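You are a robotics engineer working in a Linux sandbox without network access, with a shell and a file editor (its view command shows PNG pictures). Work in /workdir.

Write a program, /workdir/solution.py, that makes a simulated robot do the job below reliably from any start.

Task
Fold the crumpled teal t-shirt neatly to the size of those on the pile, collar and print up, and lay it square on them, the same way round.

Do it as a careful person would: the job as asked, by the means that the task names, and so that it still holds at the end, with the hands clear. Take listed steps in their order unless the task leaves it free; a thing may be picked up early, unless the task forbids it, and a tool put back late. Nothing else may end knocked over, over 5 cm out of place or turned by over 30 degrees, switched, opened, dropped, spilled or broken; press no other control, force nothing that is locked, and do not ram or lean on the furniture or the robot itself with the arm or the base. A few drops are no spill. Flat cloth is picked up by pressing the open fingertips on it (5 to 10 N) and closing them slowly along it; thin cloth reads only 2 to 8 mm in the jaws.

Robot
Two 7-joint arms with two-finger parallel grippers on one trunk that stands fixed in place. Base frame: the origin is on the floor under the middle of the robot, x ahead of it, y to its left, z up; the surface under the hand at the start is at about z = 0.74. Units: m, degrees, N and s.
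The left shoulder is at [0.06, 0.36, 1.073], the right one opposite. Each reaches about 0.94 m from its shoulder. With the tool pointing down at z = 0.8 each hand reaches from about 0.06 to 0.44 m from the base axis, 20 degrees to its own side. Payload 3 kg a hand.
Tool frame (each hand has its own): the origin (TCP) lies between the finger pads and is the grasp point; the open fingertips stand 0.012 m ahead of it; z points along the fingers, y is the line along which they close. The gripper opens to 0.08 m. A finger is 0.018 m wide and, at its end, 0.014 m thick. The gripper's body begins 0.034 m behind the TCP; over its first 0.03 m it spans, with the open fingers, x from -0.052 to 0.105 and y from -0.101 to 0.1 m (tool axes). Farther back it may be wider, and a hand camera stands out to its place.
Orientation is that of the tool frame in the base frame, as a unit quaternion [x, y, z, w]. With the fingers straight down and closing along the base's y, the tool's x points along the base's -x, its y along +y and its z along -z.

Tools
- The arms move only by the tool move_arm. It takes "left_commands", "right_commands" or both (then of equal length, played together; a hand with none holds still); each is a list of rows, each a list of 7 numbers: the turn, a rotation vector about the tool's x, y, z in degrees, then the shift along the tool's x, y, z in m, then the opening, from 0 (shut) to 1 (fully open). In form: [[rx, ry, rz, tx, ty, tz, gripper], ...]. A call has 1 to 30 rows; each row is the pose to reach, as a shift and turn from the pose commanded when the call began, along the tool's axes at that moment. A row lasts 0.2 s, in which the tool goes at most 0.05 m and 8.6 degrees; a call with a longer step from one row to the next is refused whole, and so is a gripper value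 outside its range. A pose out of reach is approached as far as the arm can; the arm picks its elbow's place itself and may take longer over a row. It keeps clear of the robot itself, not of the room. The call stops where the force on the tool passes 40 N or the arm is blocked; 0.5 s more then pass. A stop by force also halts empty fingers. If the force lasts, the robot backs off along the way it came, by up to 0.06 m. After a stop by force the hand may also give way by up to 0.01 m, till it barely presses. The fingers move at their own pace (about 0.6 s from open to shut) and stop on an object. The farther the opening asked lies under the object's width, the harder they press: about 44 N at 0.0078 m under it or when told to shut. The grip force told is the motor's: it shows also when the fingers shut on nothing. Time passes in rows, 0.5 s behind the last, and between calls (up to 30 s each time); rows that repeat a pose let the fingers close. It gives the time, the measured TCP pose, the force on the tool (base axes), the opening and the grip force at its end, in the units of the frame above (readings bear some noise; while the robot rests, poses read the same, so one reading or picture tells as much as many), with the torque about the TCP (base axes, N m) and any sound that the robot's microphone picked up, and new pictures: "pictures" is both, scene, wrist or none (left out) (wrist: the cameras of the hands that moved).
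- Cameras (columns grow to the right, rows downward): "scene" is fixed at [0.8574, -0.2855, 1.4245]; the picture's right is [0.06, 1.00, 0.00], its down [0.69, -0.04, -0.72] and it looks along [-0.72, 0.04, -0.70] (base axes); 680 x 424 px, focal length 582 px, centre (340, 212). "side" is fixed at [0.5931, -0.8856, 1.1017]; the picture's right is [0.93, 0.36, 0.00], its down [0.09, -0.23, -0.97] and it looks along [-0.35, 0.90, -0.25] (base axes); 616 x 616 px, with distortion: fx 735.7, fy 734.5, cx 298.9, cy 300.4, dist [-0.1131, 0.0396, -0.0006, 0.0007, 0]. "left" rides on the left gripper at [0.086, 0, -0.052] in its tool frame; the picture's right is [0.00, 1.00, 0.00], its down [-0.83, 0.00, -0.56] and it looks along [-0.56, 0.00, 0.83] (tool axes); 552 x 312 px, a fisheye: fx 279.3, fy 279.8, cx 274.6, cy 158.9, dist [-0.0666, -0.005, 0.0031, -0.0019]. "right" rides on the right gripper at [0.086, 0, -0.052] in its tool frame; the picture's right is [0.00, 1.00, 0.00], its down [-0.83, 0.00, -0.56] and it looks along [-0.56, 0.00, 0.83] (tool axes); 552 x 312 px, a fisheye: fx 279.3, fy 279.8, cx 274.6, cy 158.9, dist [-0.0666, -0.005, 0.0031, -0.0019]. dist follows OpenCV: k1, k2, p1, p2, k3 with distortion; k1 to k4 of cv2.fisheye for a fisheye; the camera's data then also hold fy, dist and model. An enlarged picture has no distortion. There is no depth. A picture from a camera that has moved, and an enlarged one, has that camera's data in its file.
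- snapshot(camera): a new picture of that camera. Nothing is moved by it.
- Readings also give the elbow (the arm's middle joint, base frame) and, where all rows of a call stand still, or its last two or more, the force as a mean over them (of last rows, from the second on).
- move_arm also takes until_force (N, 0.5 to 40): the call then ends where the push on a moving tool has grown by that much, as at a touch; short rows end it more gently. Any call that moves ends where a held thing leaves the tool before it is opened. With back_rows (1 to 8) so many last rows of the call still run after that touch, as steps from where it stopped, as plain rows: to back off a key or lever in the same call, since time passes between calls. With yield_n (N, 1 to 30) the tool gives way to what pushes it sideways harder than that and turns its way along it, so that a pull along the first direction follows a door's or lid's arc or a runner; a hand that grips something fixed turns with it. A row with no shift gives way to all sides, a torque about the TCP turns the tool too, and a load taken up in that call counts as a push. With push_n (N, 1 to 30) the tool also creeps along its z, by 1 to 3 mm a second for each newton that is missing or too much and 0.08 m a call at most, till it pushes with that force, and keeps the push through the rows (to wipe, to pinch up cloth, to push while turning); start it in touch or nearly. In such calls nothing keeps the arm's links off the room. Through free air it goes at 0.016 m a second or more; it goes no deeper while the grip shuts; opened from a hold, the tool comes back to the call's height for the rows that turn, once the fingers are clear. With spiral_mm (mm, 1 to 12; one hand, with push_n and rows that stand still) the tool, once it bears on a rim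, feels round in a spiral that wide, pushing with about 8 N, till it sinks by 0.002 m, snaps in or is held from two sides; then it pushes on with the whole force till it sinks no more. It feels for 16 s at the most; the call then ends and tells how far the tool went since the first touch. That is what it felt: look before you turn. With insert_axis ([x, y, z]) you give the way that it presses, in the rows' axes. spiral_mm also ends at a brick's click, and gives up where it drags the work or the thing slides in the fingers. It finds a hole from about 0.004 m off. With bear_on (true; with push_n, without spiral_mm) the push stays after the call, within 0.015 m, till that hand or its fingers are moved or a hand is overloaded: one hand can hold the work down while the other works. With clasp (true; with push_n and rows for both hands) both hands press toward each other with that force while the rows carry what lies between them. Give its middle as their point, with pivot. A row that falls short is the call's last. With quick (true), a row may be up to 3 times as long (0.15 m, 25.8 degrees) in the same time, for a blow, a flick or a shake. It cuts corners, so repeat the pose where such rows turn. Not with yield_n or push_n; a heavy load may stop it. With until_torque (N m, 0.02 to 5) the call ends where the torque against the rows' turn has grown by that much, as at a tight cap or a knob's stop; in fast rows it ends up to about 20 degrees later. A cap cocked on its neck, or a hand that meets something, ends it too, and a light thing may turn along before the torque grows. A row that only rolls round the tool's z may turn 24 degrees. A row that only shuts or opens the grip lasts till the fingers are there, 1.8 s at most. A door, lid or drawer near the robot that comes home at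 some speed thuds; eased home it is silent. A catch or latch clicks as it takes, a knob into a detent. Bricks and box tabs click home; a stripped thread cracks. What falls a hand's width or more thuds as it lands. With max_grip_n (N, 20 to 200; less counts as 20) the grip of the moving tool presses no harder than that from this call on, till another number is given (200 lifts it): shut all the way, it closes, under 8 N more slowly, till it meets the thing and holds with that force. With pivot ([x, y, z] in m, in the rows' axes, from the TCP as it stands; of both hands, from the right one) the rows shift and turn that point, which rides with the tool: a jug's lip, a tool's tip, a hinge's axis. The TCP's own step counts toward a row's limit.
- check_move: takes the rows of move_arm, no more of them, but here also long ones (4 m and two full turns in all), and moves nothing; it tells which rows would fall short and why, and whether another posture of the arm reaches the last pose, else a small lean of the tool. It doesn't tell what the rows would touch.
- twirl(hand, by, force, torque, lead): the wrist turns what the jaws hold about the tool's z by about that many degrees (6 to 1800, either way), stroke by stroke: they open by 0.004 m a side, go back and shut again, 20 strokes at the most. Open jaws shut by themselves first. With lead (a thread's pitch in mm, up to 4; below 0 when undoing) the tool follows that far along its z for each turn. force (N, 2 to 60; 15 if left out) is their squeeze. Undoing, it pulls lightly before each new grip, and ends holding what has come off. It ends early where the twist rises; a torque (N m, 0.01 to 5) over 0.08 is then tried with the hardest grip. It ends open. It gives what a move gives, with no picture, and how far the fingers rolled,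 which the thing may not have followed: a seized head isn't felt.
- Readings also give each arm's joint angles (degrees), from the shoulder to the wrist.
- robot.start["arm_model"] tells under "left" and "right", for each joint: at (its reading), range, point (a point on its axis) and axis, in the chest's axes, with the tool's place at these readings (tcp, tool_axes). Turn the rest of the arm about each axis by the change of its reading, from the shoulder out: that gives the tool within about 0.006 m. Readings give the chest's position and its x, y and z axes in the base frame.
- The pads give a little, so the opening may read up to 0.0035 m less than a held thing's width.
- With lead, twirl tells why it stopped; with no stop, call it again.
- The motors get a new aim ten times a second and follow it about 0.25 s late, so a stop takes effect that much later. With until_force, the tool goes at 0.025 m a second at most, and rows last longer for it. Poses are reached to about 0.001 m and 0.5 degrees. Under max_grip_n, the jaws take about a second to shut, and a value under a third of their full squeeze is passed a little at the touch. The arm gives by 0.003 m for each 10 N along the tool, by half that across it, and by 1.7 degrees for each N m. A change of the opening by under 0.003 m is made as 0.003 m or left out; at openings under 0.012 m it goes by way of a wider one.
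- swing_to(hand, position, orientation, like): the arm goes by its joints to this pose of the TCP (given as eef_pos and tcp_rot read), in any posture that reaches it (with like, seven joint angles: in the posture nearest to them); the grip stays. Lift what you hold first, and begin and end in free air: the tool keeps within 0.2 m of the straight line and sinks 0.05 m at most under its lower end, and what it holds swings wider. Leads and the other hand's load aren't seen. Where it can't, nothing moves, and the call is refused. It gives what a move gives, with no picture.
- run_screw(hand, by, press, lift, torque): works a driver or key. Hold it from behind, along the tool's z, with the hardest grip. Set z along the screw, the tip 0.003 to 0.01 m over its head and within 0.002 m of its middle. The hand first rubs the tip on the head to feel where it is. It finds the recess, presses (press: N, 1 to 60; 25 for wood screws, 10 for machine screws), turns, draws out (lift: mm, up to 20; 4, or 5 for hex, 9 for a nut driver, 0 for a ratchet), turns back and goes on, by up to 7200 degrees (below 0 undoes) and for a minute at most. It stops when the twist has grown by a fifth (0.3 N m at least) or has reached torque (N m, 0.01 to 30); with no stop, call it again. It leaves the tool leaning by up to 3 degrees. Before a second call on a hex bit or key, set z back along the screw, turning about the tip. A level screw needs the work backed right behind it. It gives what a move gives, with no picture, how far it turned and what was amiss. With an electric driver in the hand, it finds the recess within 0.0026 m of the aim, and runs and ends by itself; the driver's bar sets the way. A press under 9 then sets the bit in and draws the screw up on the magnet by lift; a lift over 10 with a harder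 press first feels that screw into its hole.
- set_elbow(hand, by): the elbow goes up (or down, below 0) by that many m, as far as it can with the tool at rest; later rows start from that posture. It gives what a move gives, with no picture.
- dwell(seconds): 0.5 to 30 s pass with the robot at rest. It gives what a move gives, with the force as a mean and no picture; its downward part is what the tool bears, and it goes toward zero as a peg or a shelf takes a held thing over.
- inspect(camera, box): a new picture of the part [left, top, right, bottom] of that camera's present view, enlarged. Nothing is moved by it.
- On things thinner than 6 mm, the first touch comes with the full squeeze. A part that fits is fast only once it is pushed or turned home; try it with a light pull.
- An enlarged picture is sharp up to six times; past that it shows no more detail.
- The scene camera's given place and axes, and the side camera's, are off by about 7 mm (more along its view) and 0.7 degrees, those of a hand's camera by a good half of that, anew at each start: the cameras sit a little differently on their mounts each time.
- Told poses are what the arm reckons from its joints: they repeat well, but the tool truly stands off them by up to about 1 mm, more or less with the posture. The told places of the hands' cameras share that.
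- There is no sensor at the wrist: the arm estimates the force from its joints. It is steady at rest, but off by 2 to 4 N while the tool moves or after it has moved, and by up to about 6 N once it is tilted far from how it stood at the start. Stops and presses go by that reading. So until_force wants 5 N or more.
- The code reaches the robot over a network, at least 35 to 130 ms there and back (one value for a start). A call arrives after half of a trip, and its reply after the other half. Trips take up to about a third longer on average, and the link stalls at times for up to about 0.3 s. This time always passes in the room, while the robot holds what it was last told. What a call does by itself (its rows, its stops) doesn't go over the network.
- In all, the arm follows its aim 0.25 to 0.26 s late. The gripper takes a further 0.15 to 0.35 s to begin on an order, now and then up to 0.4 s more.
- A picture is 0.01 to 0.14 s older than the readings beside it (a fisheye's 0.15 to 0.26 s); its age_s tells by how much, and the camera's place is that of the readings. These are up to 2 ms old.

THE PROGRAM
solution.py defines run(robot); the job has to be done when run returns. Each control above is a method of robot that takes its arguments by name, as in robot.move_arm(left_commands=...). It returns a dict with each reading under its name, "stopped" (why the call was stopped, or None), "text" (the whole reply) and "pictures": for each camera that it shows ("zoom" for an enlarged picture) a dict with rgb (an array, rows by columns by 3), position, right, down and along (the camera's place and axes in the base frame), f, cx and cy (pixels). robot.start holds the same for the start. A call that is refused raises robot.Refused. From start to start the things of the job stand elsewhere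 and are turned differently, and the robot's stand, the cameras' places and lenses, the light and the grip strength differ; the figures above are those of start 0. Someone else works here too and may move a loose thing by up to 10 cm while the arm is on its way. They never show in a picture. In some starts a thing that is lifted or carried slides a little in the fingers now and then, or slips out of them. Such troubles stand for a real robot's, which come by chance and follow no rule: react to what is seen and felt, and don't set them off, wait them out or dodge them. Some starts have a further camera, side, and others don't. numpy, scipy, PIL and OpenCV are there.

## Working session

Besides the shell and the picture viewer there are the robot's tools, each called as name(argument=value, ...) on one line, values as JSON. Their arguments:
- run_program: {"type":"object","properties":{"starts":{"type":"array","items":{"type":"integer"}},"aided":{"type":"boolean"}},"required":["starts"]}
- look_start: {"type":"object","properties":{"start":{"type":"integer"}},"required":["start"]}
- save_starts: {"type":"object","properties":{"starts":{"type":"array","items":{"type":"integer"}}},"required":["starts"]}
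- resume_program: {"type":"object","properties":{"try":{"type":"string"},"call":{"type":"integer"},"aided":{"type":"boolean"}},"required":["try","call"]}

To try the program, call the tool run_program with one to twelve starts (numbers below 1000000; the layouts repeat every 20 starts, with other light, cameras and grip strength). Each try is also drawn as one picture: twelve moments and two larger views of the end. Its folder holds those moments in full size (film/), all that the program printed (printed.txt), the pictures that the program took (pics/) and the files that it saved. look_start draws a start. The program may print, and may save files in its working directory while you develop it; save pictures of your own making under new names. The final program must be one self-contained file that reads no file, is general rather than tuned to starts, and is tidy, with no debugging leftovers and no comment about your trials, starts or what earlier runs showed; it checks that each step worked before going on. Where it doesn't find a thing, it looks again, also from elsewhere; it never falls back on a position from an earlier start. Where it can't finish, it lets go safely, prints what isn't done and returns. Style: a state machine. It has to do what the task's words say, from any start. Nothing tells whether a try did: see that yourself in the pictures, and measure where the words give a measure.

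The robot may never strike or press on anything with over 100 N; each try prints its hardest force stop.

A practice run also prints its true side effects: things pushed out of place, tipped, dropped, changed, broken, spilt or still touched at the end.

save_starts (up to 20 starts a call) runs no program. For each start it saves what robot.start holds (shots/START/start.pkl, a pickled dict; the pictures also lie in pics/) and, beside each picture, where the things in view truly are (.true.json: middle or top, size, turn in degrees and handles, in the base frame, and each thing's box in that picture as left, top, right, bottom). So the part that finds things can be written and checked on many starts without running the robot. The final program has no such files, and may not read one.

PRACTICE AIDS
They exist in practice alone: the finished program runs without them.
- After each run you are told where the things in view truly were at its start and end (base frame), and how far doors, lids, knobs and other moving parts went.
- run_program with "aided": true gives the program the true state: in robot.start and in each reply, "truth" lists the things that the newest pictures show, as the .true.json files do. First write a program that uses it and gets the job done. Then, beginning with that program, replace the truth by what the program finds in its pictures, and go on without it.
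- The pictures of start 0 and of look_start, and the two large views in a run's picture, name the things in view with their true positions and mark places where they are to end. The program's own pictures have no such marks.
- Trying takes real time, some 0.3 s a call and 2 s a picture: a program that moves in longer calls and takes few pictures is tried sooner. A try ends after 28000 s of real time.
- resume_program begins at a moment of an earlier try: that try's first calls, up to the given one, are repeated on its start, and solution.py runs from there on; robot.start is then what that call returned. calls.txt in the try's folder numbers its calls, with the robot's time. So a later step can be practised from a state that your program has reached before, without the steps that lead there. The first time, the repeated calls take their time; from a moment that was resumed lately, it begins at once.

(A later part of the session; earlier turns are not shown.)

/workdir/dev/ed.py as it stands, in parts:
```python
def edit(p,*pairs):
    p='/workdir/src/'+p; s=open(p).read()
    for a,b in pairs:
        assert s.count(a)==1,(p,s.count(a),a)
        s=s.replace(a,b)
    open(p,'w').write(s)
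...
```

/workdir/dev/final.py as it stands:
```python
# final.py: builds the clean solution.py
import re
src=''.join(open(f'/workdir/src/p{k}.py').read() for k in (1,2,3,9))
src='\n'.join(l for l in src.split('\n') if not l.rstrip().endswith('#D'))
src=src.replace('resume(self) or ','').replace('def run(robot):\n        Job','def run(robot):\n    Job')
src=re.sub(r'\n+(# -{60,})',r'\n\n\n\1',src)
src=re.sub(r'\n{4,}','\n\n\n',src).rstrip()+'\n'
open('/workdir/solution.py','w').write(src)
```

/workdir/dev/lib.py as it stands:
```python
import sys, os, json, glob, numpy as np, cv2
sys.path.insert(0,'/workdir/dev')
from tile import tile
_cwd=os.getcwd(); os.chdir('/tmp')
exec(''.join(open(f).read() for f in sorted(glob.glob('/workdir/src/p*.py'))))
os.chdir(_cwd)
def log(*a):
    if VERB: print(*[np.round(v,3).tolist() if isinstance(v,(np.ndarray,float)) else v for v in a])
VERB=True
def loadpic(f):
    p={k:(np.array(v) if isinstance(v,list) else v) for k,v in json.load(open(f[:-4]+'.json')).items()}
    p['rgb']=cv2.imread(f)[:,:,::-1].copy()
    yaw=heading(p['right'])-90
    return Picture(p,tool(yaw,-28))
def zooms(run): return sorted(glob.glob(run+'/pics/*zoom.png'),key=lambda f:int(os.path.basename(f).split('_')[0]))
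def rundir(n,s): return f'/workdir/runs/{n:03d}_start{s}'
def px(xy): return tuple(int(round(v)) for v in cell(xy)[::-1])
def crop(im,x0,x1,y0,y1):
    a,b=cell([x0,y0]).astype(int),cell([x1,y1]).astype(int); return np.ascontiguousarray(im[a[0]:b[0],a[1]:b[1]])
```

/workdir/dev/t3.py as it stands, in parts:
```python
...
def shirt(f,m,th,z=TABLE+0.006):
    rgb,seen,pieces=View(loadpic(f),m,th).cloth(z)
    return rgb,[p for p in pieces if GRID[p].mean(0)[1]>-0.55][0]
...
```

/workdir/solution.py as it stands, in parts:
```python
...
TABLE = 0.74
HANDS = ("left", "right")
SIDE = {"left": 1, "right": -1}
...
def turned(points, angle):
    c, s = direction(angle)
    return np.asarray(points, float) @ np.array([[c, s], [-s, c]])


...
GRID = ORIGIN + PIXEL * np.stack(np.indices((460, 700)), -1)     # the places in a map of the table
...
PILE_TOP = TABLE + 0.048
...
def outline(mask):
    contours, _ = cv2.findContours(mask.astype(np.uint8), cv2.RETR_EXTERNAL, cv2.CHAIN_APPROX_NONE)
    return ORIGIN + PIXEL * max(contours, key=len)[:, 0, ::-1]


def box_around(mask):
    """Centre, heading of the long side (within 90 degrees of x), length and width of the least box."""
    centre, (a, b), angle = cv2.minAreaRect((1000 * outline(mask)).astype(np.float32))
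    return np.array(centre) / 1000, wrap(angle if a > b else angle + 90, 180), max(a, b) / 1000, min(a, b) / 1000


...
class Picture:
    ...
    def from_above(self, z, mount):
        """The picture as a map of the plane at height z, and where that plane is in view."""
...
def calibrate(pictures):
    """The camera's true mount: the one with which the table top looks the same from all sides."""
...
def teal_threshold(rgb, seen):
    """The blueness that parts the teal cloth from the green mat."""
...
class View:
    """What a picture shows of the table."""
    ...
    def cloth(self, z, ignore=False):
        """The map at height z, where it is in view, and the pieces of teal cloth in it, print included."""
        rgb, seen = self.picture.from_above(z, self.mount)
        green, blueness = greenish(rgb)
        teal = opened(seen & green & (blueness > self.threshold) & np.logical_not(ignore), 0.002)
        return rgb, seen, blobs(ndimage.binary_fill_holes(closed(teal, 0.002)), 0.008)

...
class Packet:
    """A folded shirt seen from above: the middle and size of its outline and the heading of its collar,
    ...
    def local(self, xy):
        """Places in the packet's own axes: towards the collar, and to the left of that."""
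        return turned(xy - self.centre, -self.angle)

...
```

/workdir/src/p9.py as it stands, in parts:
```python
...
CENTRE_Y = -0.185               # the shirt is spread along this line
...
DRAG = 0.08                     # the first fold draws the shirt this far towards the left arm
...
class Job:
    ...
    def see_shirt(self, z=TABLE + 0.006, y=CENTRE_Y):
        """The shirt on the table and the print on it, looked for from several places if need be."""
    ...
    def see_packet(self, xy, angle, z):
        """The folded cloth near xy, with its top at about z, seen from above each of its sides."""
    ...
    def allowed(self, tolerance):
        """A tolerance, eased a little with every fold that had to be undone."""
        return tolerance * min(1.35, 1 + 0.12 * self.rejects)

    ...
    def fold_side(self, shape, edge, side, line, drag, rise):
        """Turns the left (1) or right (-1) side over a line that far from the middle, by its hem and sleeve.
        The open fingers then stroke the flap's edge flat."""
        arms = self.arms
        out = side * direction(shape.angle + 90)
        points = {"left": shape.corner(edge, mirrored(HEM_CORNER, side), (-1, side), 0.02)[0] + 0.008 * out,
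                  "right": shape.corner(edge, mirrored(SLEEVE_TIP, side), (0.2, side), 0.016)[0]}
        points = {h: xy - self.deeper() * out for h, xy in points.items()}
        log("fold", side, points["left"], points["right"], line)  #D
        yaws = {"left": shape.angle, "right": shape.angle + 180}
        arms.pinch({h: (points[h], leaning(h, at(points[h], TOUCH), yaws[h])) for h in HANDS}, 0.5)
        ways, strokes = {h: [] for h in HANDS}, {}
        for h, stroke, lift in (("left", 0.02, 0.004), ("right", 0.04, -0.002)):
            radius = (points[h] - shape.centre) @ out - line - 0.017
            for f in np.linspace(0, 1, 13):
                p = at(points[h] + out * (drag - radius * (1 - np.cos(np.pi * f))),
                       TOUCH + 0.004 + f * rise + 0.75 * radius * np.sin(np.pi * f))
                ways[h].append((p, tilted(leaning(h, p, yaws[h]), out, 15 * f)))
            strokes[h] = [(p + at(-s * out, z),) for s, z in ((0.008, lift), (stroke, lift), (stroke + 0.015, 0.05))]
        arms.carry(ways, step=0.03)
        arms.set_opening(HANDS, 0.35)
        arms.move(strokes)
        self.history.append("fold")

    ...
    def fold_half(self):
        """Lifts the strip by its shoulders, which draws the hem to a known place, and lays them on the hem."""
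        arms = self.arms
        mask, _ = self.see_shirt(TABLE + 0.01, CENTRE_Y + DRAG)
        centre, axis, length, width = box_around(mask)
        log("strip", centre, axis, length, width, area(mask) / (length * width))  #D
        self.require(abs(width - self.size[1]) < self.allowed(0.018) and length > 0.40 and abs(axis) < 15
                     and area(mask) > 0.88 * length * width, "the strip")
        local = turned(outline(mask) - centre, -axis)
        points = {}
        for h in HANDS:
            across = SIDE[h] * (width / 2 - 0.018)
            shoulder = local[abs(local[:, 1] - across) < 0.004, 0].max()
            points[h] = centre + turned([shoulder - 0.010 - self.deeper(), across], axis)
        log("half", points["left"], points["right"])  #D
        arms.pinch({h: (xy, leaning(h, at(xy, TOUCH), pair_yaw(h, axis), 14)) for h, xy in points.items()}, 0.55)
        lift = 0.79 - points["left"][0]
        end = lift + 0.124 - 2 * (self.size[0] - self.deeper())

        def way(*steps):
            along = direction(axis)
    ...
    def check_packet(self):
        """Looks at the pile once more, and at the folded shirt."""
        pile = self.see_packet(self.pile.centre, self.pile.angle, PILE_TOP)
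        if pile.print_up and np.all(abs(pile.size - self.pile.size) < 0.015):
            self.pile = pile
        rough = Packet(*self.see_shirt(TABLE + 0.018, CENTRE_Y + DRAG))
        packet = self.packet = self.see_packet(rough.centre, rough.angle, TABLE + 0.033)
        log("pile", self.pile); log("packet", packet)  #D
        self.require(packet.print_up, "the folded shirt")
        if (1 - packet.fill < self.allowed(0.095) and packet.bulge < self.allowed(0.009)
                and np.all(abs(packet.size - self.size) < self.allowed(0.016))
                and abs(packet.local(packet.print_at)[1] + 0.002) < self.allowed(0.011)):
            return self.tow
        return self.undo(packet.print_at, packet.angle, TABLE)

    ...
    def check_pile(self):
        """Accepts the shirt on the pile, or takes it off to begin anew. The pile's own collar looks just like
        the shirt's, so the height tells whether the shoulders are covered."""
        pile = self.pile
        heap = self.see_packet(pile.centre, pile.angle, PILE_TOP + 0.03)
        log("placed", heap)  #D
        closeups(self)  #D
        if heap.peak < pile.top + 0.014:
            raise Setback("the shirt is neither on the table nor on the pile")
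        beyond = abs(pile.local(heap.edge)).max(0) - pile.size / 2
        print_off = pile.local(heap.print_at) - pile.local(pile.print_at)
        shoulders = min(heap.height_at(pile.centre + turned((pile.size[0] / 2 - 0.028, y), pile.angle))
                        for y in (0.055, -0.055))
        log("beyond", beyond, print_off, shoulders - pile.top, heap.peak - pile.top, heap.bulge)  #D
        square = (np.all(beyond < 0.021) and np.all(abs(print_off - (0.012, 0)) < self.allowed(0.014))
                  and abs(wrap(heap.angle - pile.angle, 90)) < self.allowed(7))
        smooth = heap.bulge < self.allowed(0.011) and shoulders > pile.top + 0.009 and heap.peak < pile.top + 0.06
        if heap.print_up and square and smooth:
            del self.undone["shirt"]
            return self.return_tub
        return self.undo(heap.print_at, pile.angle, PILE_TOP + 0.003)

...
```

```bash
cd /workdir/dev; d=../runs/052_start1003; awk '{k=substr($4,1,1); if(k=="m") s=s sprintf(" %.1f",$2-t); else if(k=="s") s=s " S"; else if(k=="d") s=s " d"; t=$2; if(k=="i"){ if(length(s)>14) print $1":"s; s=""}}' $d/calls.txt | cut -c1-110
```

```text
30: S 1.5 2.4 1.6 21.7 1.4 1.1 S d
47: S 1.4 1.1 0.8 0.8 0.7 2.0 4.6 3.9 1.2 1.4 S d
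65: S S 1.6 1.1 0.8 0.7 0.8 1.9 3.6 d 3.9 1.9 1.3 2.2 S S d
83: S S 1.6 1.1 0.8 0.8 0.7 1.4 3.4 d 3.9 1.2 1.2 1.6 S S d
101: S S 2.7 1.1 0.8 0.7 0.8 1.5 4.2 d 4.4 1.1 1.2 1.3 S S d
115: S 2.2 1.1 0.8 0.8 0.7 2.0 5.4 4.6 2.4 1.5 S d
133: S S 1.7 1.2 0.7 0.8 0.7 1.5 3.9 d 4.0 1.9 1.1 1.4 S S d
151: S S 1.6 1.1 1.0 0.7 0.8 1.4 4.1 d 3.7 6.2 1.4 2.1 S S d
171: S S 1.8 1.2 0.8 0.8 0.7 1.6 4.0 d 4.5 d 4.0 5.6 2.0 1.3 S S d
187: S S 2.1 1.2 0.7 0.8 0.7 1.2 3.6 5.6 1.4 1.5 S S d
203: S S 2.2 1.2 0.9 0.7 0.8 1.3 4.1 1.1 1.5 1.3 S S d
220: S S 1.6 1.3 0.8 0.7 0.8 1.8 1.7 3.6 1.1 2.2 1.3 S S d
244: S 1.4 1.1 0.8 2.5 4.8 4.7 2.1 1.5 S d
258: S 1.4 1.1 0.8 0.7 0.8 2.0 3.7 3.9 1.2 1.3 S d
276: S S 2.3 1.1 0.8 0.7 0.8 1.9 3.6 d 3.9 1.9 1.4 1.3 S S d
294: S S 2.2 1.1 0.8 0.7 0.8 1.4 3.4 d 3.8 1.1 1.3 2.1 S S d
312: S S 1.9 1.3 0.8 0.8 0.8 2.1 4.1 d 3.8 1.6 1.3 2.1 S S d
332: S S 1.5 1.2 0.7 0.8 0.8 1.7 3.6 d 4.3 d 4.0 1.2 2.3 1.7 S S d
350: S S 1.6 1.1 0.8 0.7 0.8 1.3 3.6 d 4.2 2.5 2.8 1.2 S S d
364: S 1.3 1.7 0.7 0.8 0.8 1.9 3.8 3.9 1.4 1.3 S d
382: S S 1.7 1.1 0.8 0.7 1.0 1.7 4.2 d 3.9 1.9 1.3 1.4 S S d
400: S S 2.1 1.2 0.8 0.7 0.8 1.3 3.4 d 3.7 1.1 1.2 1.5 S S d
418: S S 2.5 1.1 0.8 0.7 0.8 1.4 4.0 d 4.0 1.2 1.3 2.1 S S d
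438: S S 1.7 1.1 0.8 0.7 0.8 1.7 3.6 d 4.2 d 3.9 1.2 2.2 1.4 S S d
454: S S 2.2 1.8 0.7 0.8 0.8 1.1 3.6 1.2 1.3 1.4 S S d
470: S S 2.2 1.3 0.8 0.7 0.8 1.1 3.6 1.2 1.4 1.9 S S d
487: S S 1.7 1.2 0.7 0.8 0.7 1.9 1.5 3.7 1.2 1.5 1.2 S S d
511: S 1.5 1.1 0.8 1.9 5.3 4.0 1.7 1.5 S d
525: S 1.3 1.2 0.7 0.8 0.7 3.6 3.4 4.7 2.1 1.4 S d
539: S S 1.6 1.1 0.8 0.7 0.8 5.5 1.4 1.5 S S d
553: S S 2.2 1.1 0.8 0.7 0.8 5.5 2.5 2.3 S S d
571: S S 2.1 1.2 0.7 0.8 0.7 5.6 4.1 d 3.1 1.1 1.2 1.5 S S d
585: S 1.3 1.2 0.7 0.8 0.7 2.6 4.2 4.7 6.3 1.4 S d
599: S 1.3 1.3 0.7 0.8 0.7 2.6 3.5 4.0 5.6 1.3 S d
613: S 1.4 1.1 0.8 0.8 0.7 5.6 3.3 4.0 1.8 1.4 S d
627: S 1.3 1.2 0.8 0.7 0.8 5.5 3.6 4.7 6.3 1.3 S d
645: S S 1.5 1.2 0.7 0.8 1.0 1.7 3.6 d 3.2 1.2 1.2 1.3 S S d
659: S 1.6 1.1 0.8 0.7 0.8 2.3 4.4 4.7 2.6 1.4 S d
677: S S 1.7 1.2 0.7 0.8 0.8 1.3 3.4 d 3.9 1.9 1.1 1.4 S S d
697: S S 2.5 1.2 0.7 0.8 0.7 2.3 4.1 d 4.2 d 3.9 1.2 1.3 1.3 S S d
717: S S 1.9 1.2 0.8 0.7 0.8 1.3 3.4 d 4.2 d 3.9 1.2 2.2 1.4 S S d
735: S S 2.2 1.2 0.7 0.8 0.9 1.3 4.2 d 4.3 1.1 1.3 1.5 S S d
751: S S 2.4 1.1 0.8 0.9 0.7 5.6 4.2 1.2 2.1 2.1 S S d
767: S S 2.3 1.2 0.7 0.8 0.7 1.2 4.0 1.2 1.5 1.3 S S d
785: S S 1.7 1.2 0.7 0.8 0.7 1.8 1.6 3.6 1.2 1.6 1.2 S 1.2 S d
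799: S 1.5 1.1 0.9 0.8 0.7 2.2 3.8 3.9 1.9 1.4 S d
813: S 1.3 1.2 0.7 0.8 0.8 1.5 3.8 3.9 5.6 1.3 S d
827: S 1.5 1.2 0.7 0.8 0.8 2.4 3.3 4.0 1.3 1.4 S d
841: S 1.5 1.1 0.8 0.7 0.8 1.9 3.4 3.9 5.6 1.4 S d
855: S 1.3 1.2 0.8 0.7 0.8 5.5 3.4 4.0 5.5 1.4 S d
873: S S 1.7 1.4 0.8 0.7 0.8 1.8 4.2 d 3.9 2.0 1.1 2.1 S S d
891: S S 2.2 1.2 0.7 0.8 0.7 1.6 3.4 d 3.6 1.2 1.3 2.1 S S d
909: S S 1.8 1.9 0.7 0.8 0.8 1.6 3.8 d 3.9 1.1 1.1 2.2 S S d
929: S S 1.6 1.1 0.9 0.8 0.7 1.2 3.6 d 5.2 d 4.2 1.3 1.6 1.4 S S d
949: S S 1.7 1.1 0.8 0.7 0.8 1.6 3.4 d 4.2 d 4.1 5.6 2.4 1.4 S S d
967: S S 2.3 1.1 0.8 0.7 0.8 1.3 4.2 d 4.3 1.2 1.2 1.5 S S d
983: S S 3.1 1.2 0.8 0.7 0.8 1.3 3.8 1.2 1.3 2.2 S S d
999: S S 2.9 1.1 0.8 1.5 0.7 1.4 3.2 1.2 2.1 1.9 S S d
1016: S S 1.5 1.2 0.7 0.8 0.7 2.0 1.7 3.7 1.4 1.7 1.1 S S d
1045: S 1.4 1.1 0.8 0.7 0.8 1.1 1.7 6.7 6.6 1.0 1.4 2.4 0.7 S d
1061: S 1.4 2.5 1.7 21.7 1.4 1.3 S d
```

```bash
cd /workdir/dev; python3 - <<'E'
from ed import *
edit('p9.py',
("""        for h, stroke, lift in (("left", 0.02, 0.004), ("right", 0.04, -0.002)):
            radius = (points[h] - shape.centre) @ out - line - 0.017
""","""        for h, bend, stroke, lift in (("left", 0.0135, 0.02, 0.004), ("right", 0.0175, 0.04, -0.002)):
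            radius = (points[h] - shape.centre) @ out - line - bend
"""),
("""        points = {}
        for h in HANDS:
            across = SIDE[h] * (width / 2 - 0.018)
""","""        sides = local[abs(local[:, 0] - (length / 2 - 0.045)) < 0.012, 1]
        points = {}
        for h, across in (("left", sides.max() - 0.015), ("right", sides.min() + 0.015)):
"""),
("""        \"\"\"Looks at the pile once more, and at the folded shirt.\"\"\"
        pile = self.see_packet(self.pile.centre, self.pile.angle, PILE_TOP)
        if pile.print_up and np.all(abs(pile.size - self.pile.size) < 0.015):
            self.pile = pile
        rough = Packet(*self.see_shirt(TABLE + 0.018, CENTRE_Y + DRAG))
""","""        \"\"\"Finds the folded shirt, looks at the pile once more, and measures the shirt against it.\"\"\"
        rough = Packet(*self.see_shirt(TABLE + 0.018, CENTRE_Y + DRAG))
        pile = self.see_packet(self.pile.centre, self.pile.angle, PILE_TOP)
        if pile.print_up and np.all(abs(pile.size - self.pile.size) < 0.015):
            self.pile = pile
"""),
("self.allowed(0.095)","self.allowed(0.10)"),
("""        square = (np.all(beyond < 0.021) and np.all(abs(print_off - (0.012, 0)) < self.allowed(0.014))
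""","""        square = (np.all(beyond < 0.021) and np.all(heap.size - pile.size < 0.024)
                  and np.all(abs(print_off - (0.012, 0)) < self.allowed(0.014))
"""),
)
E
python3 final.py; cd ..; awk 'length>120{print FILENAME": "FNR": "length}' solution.py; diff dev/final_052.py solution.py; cd dev; python3 - <<'E'
from lib import *
import lib; lib.VERB=False
# the new shoulder points on saved strips
for s,c in ((1003,1093),(1009,457),(1000,408),(1007,400),(1005,236),(1006,458)):
    d=rundir(52,s); Z=zooms(d); P3=[loadpic(f) for f in Z[:3]]; m=calibrate(P3); thr=teal_threshold(*P3[0].from_above(TABLE,np.zeros(6)))
    k=[int(os.path.basename(f).split('_')[0]) for f in Z].index(c)
    mask=View(loadpic(Z[k-4]),m,thr).cloth(TABLE+0.01,GRID[...,1]<-0.5)[2][0]; centre,axis,length,width=box_around(mask); local=turned(outline(mask)-centre,-axis)
    sides = local[abs(local[:, 0] - (length / 2 - 0.045)) < 0.012, 1]; top=lambda a: local[abs(local[:, 1] - a) < 0.004, 0].max()
    print(s,c,'old',[(round(1e3*a),round(1e3*top(a))) for a in (width/2-0.018,0.018-width/2)],'new',[(round(1e3*a),round(1e3*top(a))) for a in (sides.max()-0.015,sides.min()+0.015)])
E
```

```text
1065,1066c1065,1066
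<         for h, stroke, lift in (("left", 0.02, 0.004), ("right", 0.04, -0.002)):
<             radius = (points[h] - shape.centre) @ out - line - 0.017
---
>         for h, bend, stroke, lift in (("left", 0.0135, 0.02, 0.004), ("right", 0.0175, 0.04, -0.002)):
>             radius = (points[h] - shape.centre) @ out - line - bend
1099a1100
>         sides = local[abs(local[:, 0] - (length / 2 - 0.045)) < 0.012, 1]
1101,1102c1102
<         for h in HANDS:
<             across = SIDE[h] * (width / 2 - 0.018)
---
>         for h, across in (("left", sides.max() - 0.015), ("right", sides.min() + 0.015)):
1125c1125,1126
<         """Looks at the pile once more, and at the folded shirt."""
---
>         """Finds the folded shirt, looks at the pile once more, and measures the shirt against it."""
>         rough = Packet(*self.see_shirt(TABLE + 0.018, CENTRE_Y + DRAG))
1129d1129
<         rough = Packet(*self.see_shirt(TABLE + 0.018, CENTRE_Y + DRAG))
1132c1132
<         if (1 - packet.fill < self.allowed(0.095) and packet.bulge < self.allowed(0.009)
---
>         if (1 - packet.fill < self.allowed(0.10) and packet.bulge < self.allowed(0.009)
1172c1172,1173
<         square = (np.all(beyond < 0.021) and np.all(abs(print_off - (0.012, 0)) < self.allowed(0.014))
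---
>         square = (np.all(beyond < 0.021) and np.all(heap.size - pile.size < 0.024)
>                   and np.all(abs(print_off - (0.012, 0)) < self.allowed(0.014))
1003 1093 old [(73, 202), (-73, 200)] new [(62, 206), (-68, 202)]
1009 457 old [(74, 204), (-74, 176)] new [(65, 203), (-75, 176)]
1000 408 old [(81, 187), (-81, 201)] new [(83, 187), (-83, 201)]
1007 400 old [(76, 200), (-76, 200)] new [(77, 200), (-70, 207)]
1005 236 old [(79, 196), (-79, 200)] new [(79, 196), (-82, 200)]
1006 458 old [(76, 191), (-76, 193)] new [(64, 197), (-77, 193)]
```

```bash
cd /workdir; ls; cp solution.py dev/final_053.py; wc solution.py; diff dev/final_052.py solution.py; python3 -c "import ast;ast.parse(open('solution.py').read())"
```

```text
dev
pics
runs
shots
solution.py
src
start0
 1234  7193 59114 solution.py
1065,1066c1065,1066
<         for h, stroke, lift in (("left", 0.02, 0.004), ("right", 0.04, -0.002)):
<             radius = (points[h] - shape.centre) @ out - line - 0.017
---
>         for h, bend, stroke, lift in (("left", 0.0135, 0.02, 0.004), ("right", 0.0175, 0.04, -0.002)):
>             radius = (points[h] - shape.centre) @ out - line - bend
1099a1100
>         sides = local[abs(local[:, 0] - (length / 2 - 0.045)) < 0.012, 1]
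1101,1102c1102
<         for h in HANDS:
<             across = SIDE[h] * (width / 2 - 0.018)
---
>         for h, across in (("left", sides.max() - 0.015), ("right", sides.min() + 0.015)):
1125c1125,1126
<         """Looks at the pile once more, and at the folded shirt."""
---
>         """Finds the folded shirt, looks at the pile once more, and measures the shirt against it."""
>         rough = Packet(*self.see_shirt(TABLE + 0.018, CENTRE_Y + DRAG))
1129d1129
<         rough = Packet(*self.see_shirt(TABLE + 0.018, CENTRE_Y + DRAG))
1132c1132
<         if (1 - packet.fill < self.allowed(0.095) and packet.bulge < self.allowed(0.009)
---
>         if (1 - packet.fill < self.allowed(0.10) and packet.bulge < self.allowed(0.009)
1172c1172,1173
<         square = (np.all(beyond < 0.021) and np.all(abs(print_off - (0.012, 0)) < self.allowed(0.014))
---
>         square = (np.all(beyond < 0.021) and np.all(heap.size - pile.size < 0.024)
>                   and np.all(abs(print_off - (0.012, 0)) < self.allowed(0.014))
```

run_program(starts=[1010,1011,1012,1013,1014,1015,1016,1017,1018,1019])

```text
start 1010: the program ran to its end; ended at 1089 s after 536 calls; force stops 0; side effects: none; picture: runs/053_start1010/film.png
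truly, at the start (base frame, m): teal t-shirt middle [0.447, -0.359, 0.772], its own corners (two of the hem, then the upper outer ends) [[0.526, -0.354, 0.741], [0.454, -0.363, 0.741], [0.398, -0.261, 0.741], [0.502, -0.436, 0.741]], the middle of its top edge [0.363, -0.337, 0.745], 20% lying open; folded t-shirt middle [0.466, -0.768, 0.777], turned -75.0 degrees; washing tub middle [0.579, 0.005, 0.775], turned 4.0 degrees; folded t-shirt middle [0.475, -0.755, 0.756], turned -78.0 degrees; pile board middle [0.47, -0.762, 0.743], turned -76.0 degrees
truly, at the end (base frame, m): teal t-shirt middle [0.449, -0.767, 0.802], its own corners (two of the hem, then the upper outer ends) [[0.514, -0.735, 0.796], [0.507, -0.791, 0.803], [0.491, -0.727, 0.8], [0.435, -0.708, 0.796]], the middle of its top edge [0.561, -0.729, 0.789], 29% lying open; washing tub middle [0.589, 0.007, 0.775], turned 4.0 degrees
Done.

start 1011: the program ran to its end; ended at 3091 s after 1525 calls; force stops 0; side effects: none; picture: runs/053_start1011/film.png
truly, at the start (base frame, m): teal t-shirt middle [0.447, -0.309, 0.772], its own corners (two of the hem, then the upper outer ends) [[0.526, -0.304, 0.741], [0.454, -0.313, 0.741], [0.398, -0.211, 0.741], [0.502, -0.386, 0.741]], the middle of its top edge [0.363, -0.287, 0.745], 20% lying open; washing tub middle [0.674, 0.038, 0.775], turned 4.0 degrees; folded t-shirt middle [0.501, -0.735, 0.777], turned -88.0 degrees; folded t-shirt middle [0.511, -0.73, 0.756], turned -90.0 degrees; pile board middle [0.506, -0.731, 0.743], turned -89.0 degrees
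truly, at the end (base frame, m): teal t-shirt middle [0.485, -0.741, 0.802], its own corners (two of the hem, then the upper outer ends) [[0.578, -0.703, 0.801], [0.553, -0.788, 0.789], [0.463, -0.836, 0.798], [0.467, -0.659, 0.798]], the middle of its top edge [0.594, -0.749, 0.789], 28% lying open; washing tub middle [0.678, 0.039, 0.775], turned 4.0 degrees
Done.

start 1012: the program ran to its end; ended at 491 s after 234 calls; force stops 0; side effects: none; picture: runs/053_start1012/film.png
truly, at the start (base frame, m): teal t-shirt middle [0.503, -0.391, 0.772], its own corners (two of the hem, then the upper outer ends) [[0.424, -0.395, 0.741], [0.496, -0.386, 0.741], [0.553, -0.489, 0.741], [0.448, -0.314, 0.741]], the middle of its top edge [0.587, -0.413, 0.745], 20% lying open; washing tub middle [0.651, -0.058, 0.775], turned -6.0 degrees; folded t-shirt middle [0.443, -0.833, 0.777], turned -83.0 degrees; folded t-shirt middle [0.454, -0.824, 0.756], turned -86.0 degrees; pile board middle [0.447, -0.828, 0.743], turned -84.0 degrees
truly, at the end (base frame, m): teal t-shirt middle [0.427, -0.829, 0.803], its own corners (two of the hem, then the upper outer ends) [[0.502, -0.81, 0.8], [0.453, -0.869, 0.794], [0.428, -0.81, 0.815], [0.447, -0.778, 0.796]], the middle of its top edge [0.536, -0.85, 0.789], 27% lying open; washing tub middle [0.651, -0.056, 0.775], turned -6.0 degrees
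Done.

start 1013: the program ran to its end; ended at 489 s after 235 calls; force stops 0; side effects: none; picture: runs/053_start1013/film.png
truly, at the start (base frame, m): teal t-shirt middle [0.453, -0.391, 0.772], its own corners (two of the hem, then the upper outer ends) [[0.374, -0.395, 0.741], [0.446, -0.386, 0.741], [0.503, -0.489, 0.741], [0.398, -0.314, 0.741]], the middle of its top edge [0.537, -0.413, 0.745], 20% lying open; washing tub middle [0.668, -0.054, 0.775], turned 8.0 degrees; folded t-shirt middle [0.48, -0.833, 0.777], turned -79.0 degrees; folded t-shirt middle [0.491, -0.821, 0.756], turned -82.0 degrees; pile board middle [0.484, -0.828, 0.743], turned -81.0 degrees
truly, at the end (base frame, m): teal t-shirt middle [0.462, -0.836, 0.802], its own corners (two of the hem, then the upper outer ends) [[0.534, -0.791, 0.796], [0.542, -0.861, 0.796], [0.462, -0.848, 0.792], [0.468, -0.803, 0.801]], the middle of its top edge [0.578, -0.823, 0.789], 27% lying open; washing tub middle [0.668, -0.054, 0.775], turned 8.0 degrees
Done.

start 1014: the program ran to its end; ended at 2225 s after 1109 calls; force stops 0; side effects: none; picture: runs/053_start1014/film.png
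truly, at the start (base frame, m): teal t-shirt middle [0.453, -0.391, 0.772], its own corners (two of the hem, then the upper outer ends) [[0.374, -0.395, 0.741], [0.446, -0.386, 0.741], [0.503, -0.489, 0.741], [0.398, -0.314, 0.741]], the middle of its top edge [0.537, -0.413, 0.745], 20% lying open; washing tub middle [0.622, -0.07, 0.775], turned -12.0 degrees; folded t-shirt middle [0.489, -0.799, 0.777], turned -101.0 degrees; folded t-shirt middle [0.499, -0.801, 0.756], turned -104.0 degrees; pile board middle [0.495, -0.795, 0.743], turned -102.0 degrees
truly, at the end (base frame, m): teal t-shirt middle [0.471, -0.789, 0.803], its own corners (two of the hem, then the upper outer ends) [[0.53, -0.787, 0.797], [0.513, -0.806, 0.802], [0.488, -0.795, 0.796], [0.525, -0.705, 0.798]], the middle of its top edge [0.587, -0.829, 0.789], 29% lying open; washing tub middle [0.623, -0.066, 0.775], turned -12.0 degrees
Done.

start 1015: the program ran to its end; ended at 1217 s after 636 calls; force stops 0; side effects: none; picture: runs/053_start1015/film.png
truly, at the start (base frame, m): teal t-shirt middle [0.447, -0.309, 0.772], its own corners (two of the hem, then the upper outer ends) [[0.526, -0.304, 0.741], [0.454, -0.313, 0.741], [0.398, -0.211, 0.741], [0.502, -0.386, 0.741]], the middle of its top edge [0.363, -0.287, 0.745], 20% lying open; washing tub middle [0.606, 0.033, 0.775], turned -4.0 degrees; folded t-shirt middle [0.461, -0.7, 0.777], turned -111.0 degrees; folded t-shirt middle [0.47, -0.697, 0.756], turned -114.0 degrees; pile board middle [0.467, -0.698, 0.743], turned -112.0 degrees
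truly, at the end (base frame, m): teal t-shirt middle [0.447, -0.7, 0.804], its own corners (two of the hem, then the upper outer ends) [[0.525, -0.703, 0.799], [0.477, -0.775, 0.791], [0.426, -0.78, 0.808], [0.481, -0.617, 0.803]], the middle of its top edge [0.551, -0.744, 0.789], 28% lying open; washing tub middle [0.607, 0.035, 0.775], turned -4.0 degrees
Done.

start 1016: the program ran to its end; ended at 537 s after 251 calls; force stops 0; side effects: none; picture: runs/053_start1016/film.png
truly, at the start (base frame, m): teal t-shirt middle [0.453, -0.291, 0.772], its own corners (two of the hem, then the upper outer ends) [[0.374, -0.295, 0.741], [0.446, -0.286, 0.741], [0.503, -0.389, 0.741], [0.398, -0.214, 0.741]], the middle of its top edge [0.537, -0.313, 0.745], 20% lying open; folded t-shirt middle [0.465, -0.71, 0.777], turned -86.0 degrees; folded t-shirt middle [0.477, -0.703, 0.756], turned -89.0 degrees; pile board middle [0.47, -0.705, 0.743], turned -87.0 degrees; washing tub middle [0.591, 0.04, 0.775], turned 10.0 degrees
truly, at the end (base frame, m): teal t-shirt middle [0.448, -0.719, 0.802], its own corners (two of the hem, then the upper outer ends) [[0.517, -0.696, 0.797], [0.512, -0.756, 0.802], [0.458, -0.778, 0.799], [0.469, -0.675, 0.813]], the middle of its top edge [0.569, -0.712, 0.789], 31% lying open; washing tub middle [0.59, 0.041, 0.775], turned 10.0 degrees
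Done.

start 1017: the program ran to its end; ended at 958 s after 476 calls; force stops 0; side effects: none; picture: runs/053_start1017/film.png
truly, at the start (base frame, m): teal t-shirt middle [0.447, -0.359, 0.772], its own corners (two of the hem, then the upper outer ends) [[0.526, -0.354, 0.741], [0.454, -0.363, 0.741], [0.398, -0.261, 0.741], [0.502, -0.436, 0.741]], the middle of its top edge [0.363, -0.337, 0.745], 20% lying open; folded t-shirt middle [0.458, -0.773, 0.777], turned -83.0 degrees; washing tub middle [0.65, -0.012, 0.775], turned 6.0 degrees; folded t-shirt middle [0.47, -0.764, 0.756], turned -85.0 degrees; pile board middle [0.463, -0.768, 0.743], turned -84.0 degrees
truly, at the end (base frame, m): teal t-shirt middle [0.439, -0.766, 0.803], its own corners (two of the hem, then the upper outer ends) [[0.468, -0.699, 0.81], [0.489, -0.833, 0.801], [0.494, -0.754, 0.811], [0.45, -0.694, 0.798]], the middle of its top edge [0.556, -0.762, 0.789], 29% lying open; washing tub middle [0.649, -0.011, 0.775], turned 6.0 degrees
Done.

start 1018: the program ran to its end; ended at 945 s after 458 calls; force stops 0; side effects: none; picture: runs/053_start1018/film.png
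truly, at the start (base frame, m): teal t-shirt middle [0.453, -0.341, 0.772], its own corners (two of the hem, then the upper outer ends) [[0.374, -0.345, 0.741], [0.446, -0.336, 0.741], [0.503, -0.439, 0.741], [0.398, -0.264, 0.741]], the middle of its top edge [0.537, -0.363, 0.745], 20% lying open; washing tub middle [0.634, -0.004, 0.775], turned 10.0 degrees; folded t-shirt middle [0.461, -0.748, 0.777], turned -93.0 degrees
truly, at the end (base frame, m): teal t-shirt middle [0.441, -0.749, 0.803], its own corners (two of the hem, then the upper outer ends) [[0.497, -0.725, 0.794], [0.482, -0.795, 0.805], [0.49, -0.727, 0.804], [0.475, -0.692, 0.799]], the middle of its top edge [0.569, -0.754, 0.789], 29% lying open; washing tub middle [0.639, -0.002, 0.775], turned 9.0 degrees
Done.

start 1019: the program ran to its end; ended at 488 s after 239 calls; force stops 0; side effects: none; picture: runs/053_start1019/film.png
truly, at the start (base frame, m): teal t-shirt middle [0.503, -0.441, 0.772], its own corners (two of the hem, then the upper outer ends) [[0.424, -0.445, 0.741], [0.496, -0.436, 0.741], [0.553, -0.539, 0.741], [0.448, -0.364, 0.741]], the middle of its top edge [0.587, -0.463, 0.745], 20% lying open; washing tub middle [0.672, -0.119, 0.775], turned 9.0 degrees; folded t-shirt middle [0.508, -0.881, 0.777], turned -87.0 degrees; folded t-shirt middle [0.519, -0.875, 0.756], turned -90.0 degrees
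truly, at the end (base frame, m): teal t-shirt middle [0.486, -0.878, 0.803], its own corners (two of the hem, then the upper outer ends) [[0.555, -0.856, 0.796], [0.525, -0.913, 0.794], [0.497, -0.95, 0.809], [0.494, -0.795, 0.8]], the middle of its top edge [0.612, -0.866, 0.789], 29% lying open; washing tub middle [0.674, -0.115, 0.775], turned 9.0 degrees
Done.
```

```bash
cd /workdir/dev; python3 end.py 53 330 5; for d in ../runs/053_*; do echo "== $d"; cat $d/printed.txt | head -40; done
```

```text
1010
  packet 215 0.229x0.178 fill0.887 py8 b7 up1
  packet 552 0.233x0.180 fill0.939 py10 b3 up1
  HEAP 573 0.220x0.193 beyond[ 8. 13.] po[14.  4.] ang2.9 b4 sh16 pk42
1011
  packet 217 0.226x0.192 fill0.915 py4 b3 up1
  HEAP 236 0.212x0.204 beyond[-0. 13.] po[15.  1.] ang-2.4 b8 sh14 pk46
  packet 466 0.238x0.212 fill0.893 py-11 b15 up1
  packet 657 0.235x0.195 fill0.872 py2 b12 up1
  packet 862 0.224x0.194 fill0.906 py-10 b7 up1
  HEAP 882 0.214x0.216 beyond[-0. 20.] po[  2. -21.] ang-2.4 b11 sh14 pk48
  packet 1049 0.219x0.204 fill0.871 py18 b5 up1
  packet 1362 0.234x0.184 fill0.913 py13 b6 up1
  packet 1565 0.224x0.184 fill0.903 py2 b2 up1
  HEAP 1583 0.210x0.192 beyond[-2. 11.] po[  6. -11.] ang-2.4 b4 sh10 pk44
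1012
  packet 235 0.215x0.176 fill0.901 py-2 b5 up1
  HEAP 256 0.214x0.182 beyond[6. 7.] po[ 5. -1.] ang-4.8 b6 sh6 pk50
1013
  packet 238 0.221x0.176 fill0.910 py3 b3 up1
  HEAP 257 0.217x0.180 beyond[4. 2.] po[ 7. -6.] ang1.1 b4 sh22 pk46
1014
  packet 414 0.217x0.176 fill0.894 py-1 b3 up1
  packet 617 0.230x0.172 fill0.908 py-0 b10 up1
  HEAP 637 0.220x0.197 beyond[12. 12.] po[ 11. -11.] ang-2.3 b22 sh10 pk54
  packet 873 0.234x0.185 fill0.836 py17 b20 up1
  packet 1142 0.236x0.173 fill0.927 py0 b8 up1
  HEAP 1160 0.230x0.194 beyond[16. 16.] po[14. -2.] ang-4.6 b14 sh16 pk42
1015
  packet 250 0.223x0.186 fill0.900 py7 b2 up1
  packet 437 0.233x0.189 fill0.899 py6 b4 up1
  HEAP 458 0.215x0.192 beyond[ 3. 21.] po[18.  3.] ang3.2 b4 sh18 pk40
  packet 656 0.230x0.178 fill0.932 py3 b3 up1
  HEAP 676 0.218x0.189 beyond[ 1. 10.] po[15. -5.] ang0.1 b7 sh20 pk48
1016
  packet 255 0.231x0.188 fill0.926 py-1 b4 up1
  HEAP 274 0.228x0.201 beyond[11. 14.] po[ 7. -5.] ang-0.6 b5 sh16 pk44
1017
  packet 229 0.231x0.185 fill0.913 py-0 b4 up1
  HEAP 248 0.226x0.192 beyond[10. 13.] po[ 15. -11.] ang-7.1 b4 sh28 pk48
  packet 491 0.240x0.176 fill0.927 py1 b4 up1
  HEAP 512 0.223x0.191 beyond[ 9. 12.] po[20.  0.] ang0.0 b10 sh18 pk46
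1018
  packet 256 0.241x0.177 fill0.907 py-2 b9 up1
  HEAP 277 0.228x0.198 beyond[ 8. 18.] po[ 13. -11.] ang1.3 b14 sh18 pk44
  packet 472 0.246x0.182 fill0.940 py4 b4 up1
  HEAP 492 0.238x0.188 beyond[14. 10.] po[ 14. -12.] ang3.2 b11 sh22 pk40
1019
  packet 235 0.232x0.178 fill0.916 py3 b5 up1
  HEAP 261 0.224x0.190 beyond[10. 12.] po[ 3. -2.] ang0.4 b8 sh20 pk40
== ../runs/053_start1010
Done.
== ../runs/053_start1011
Done.
== ../runs/053_start1012
Done.
== ../runs/053_start1013
Done.
== ../runs/053_start1014
Done.
== ../runs/053_start1015
Done.
== ../runs/053_start1016
Done.
== ../runs/053_start1017
Done.
== ../runs/053_start1018
Done.
== ../runs/053_start1019
Done.
```

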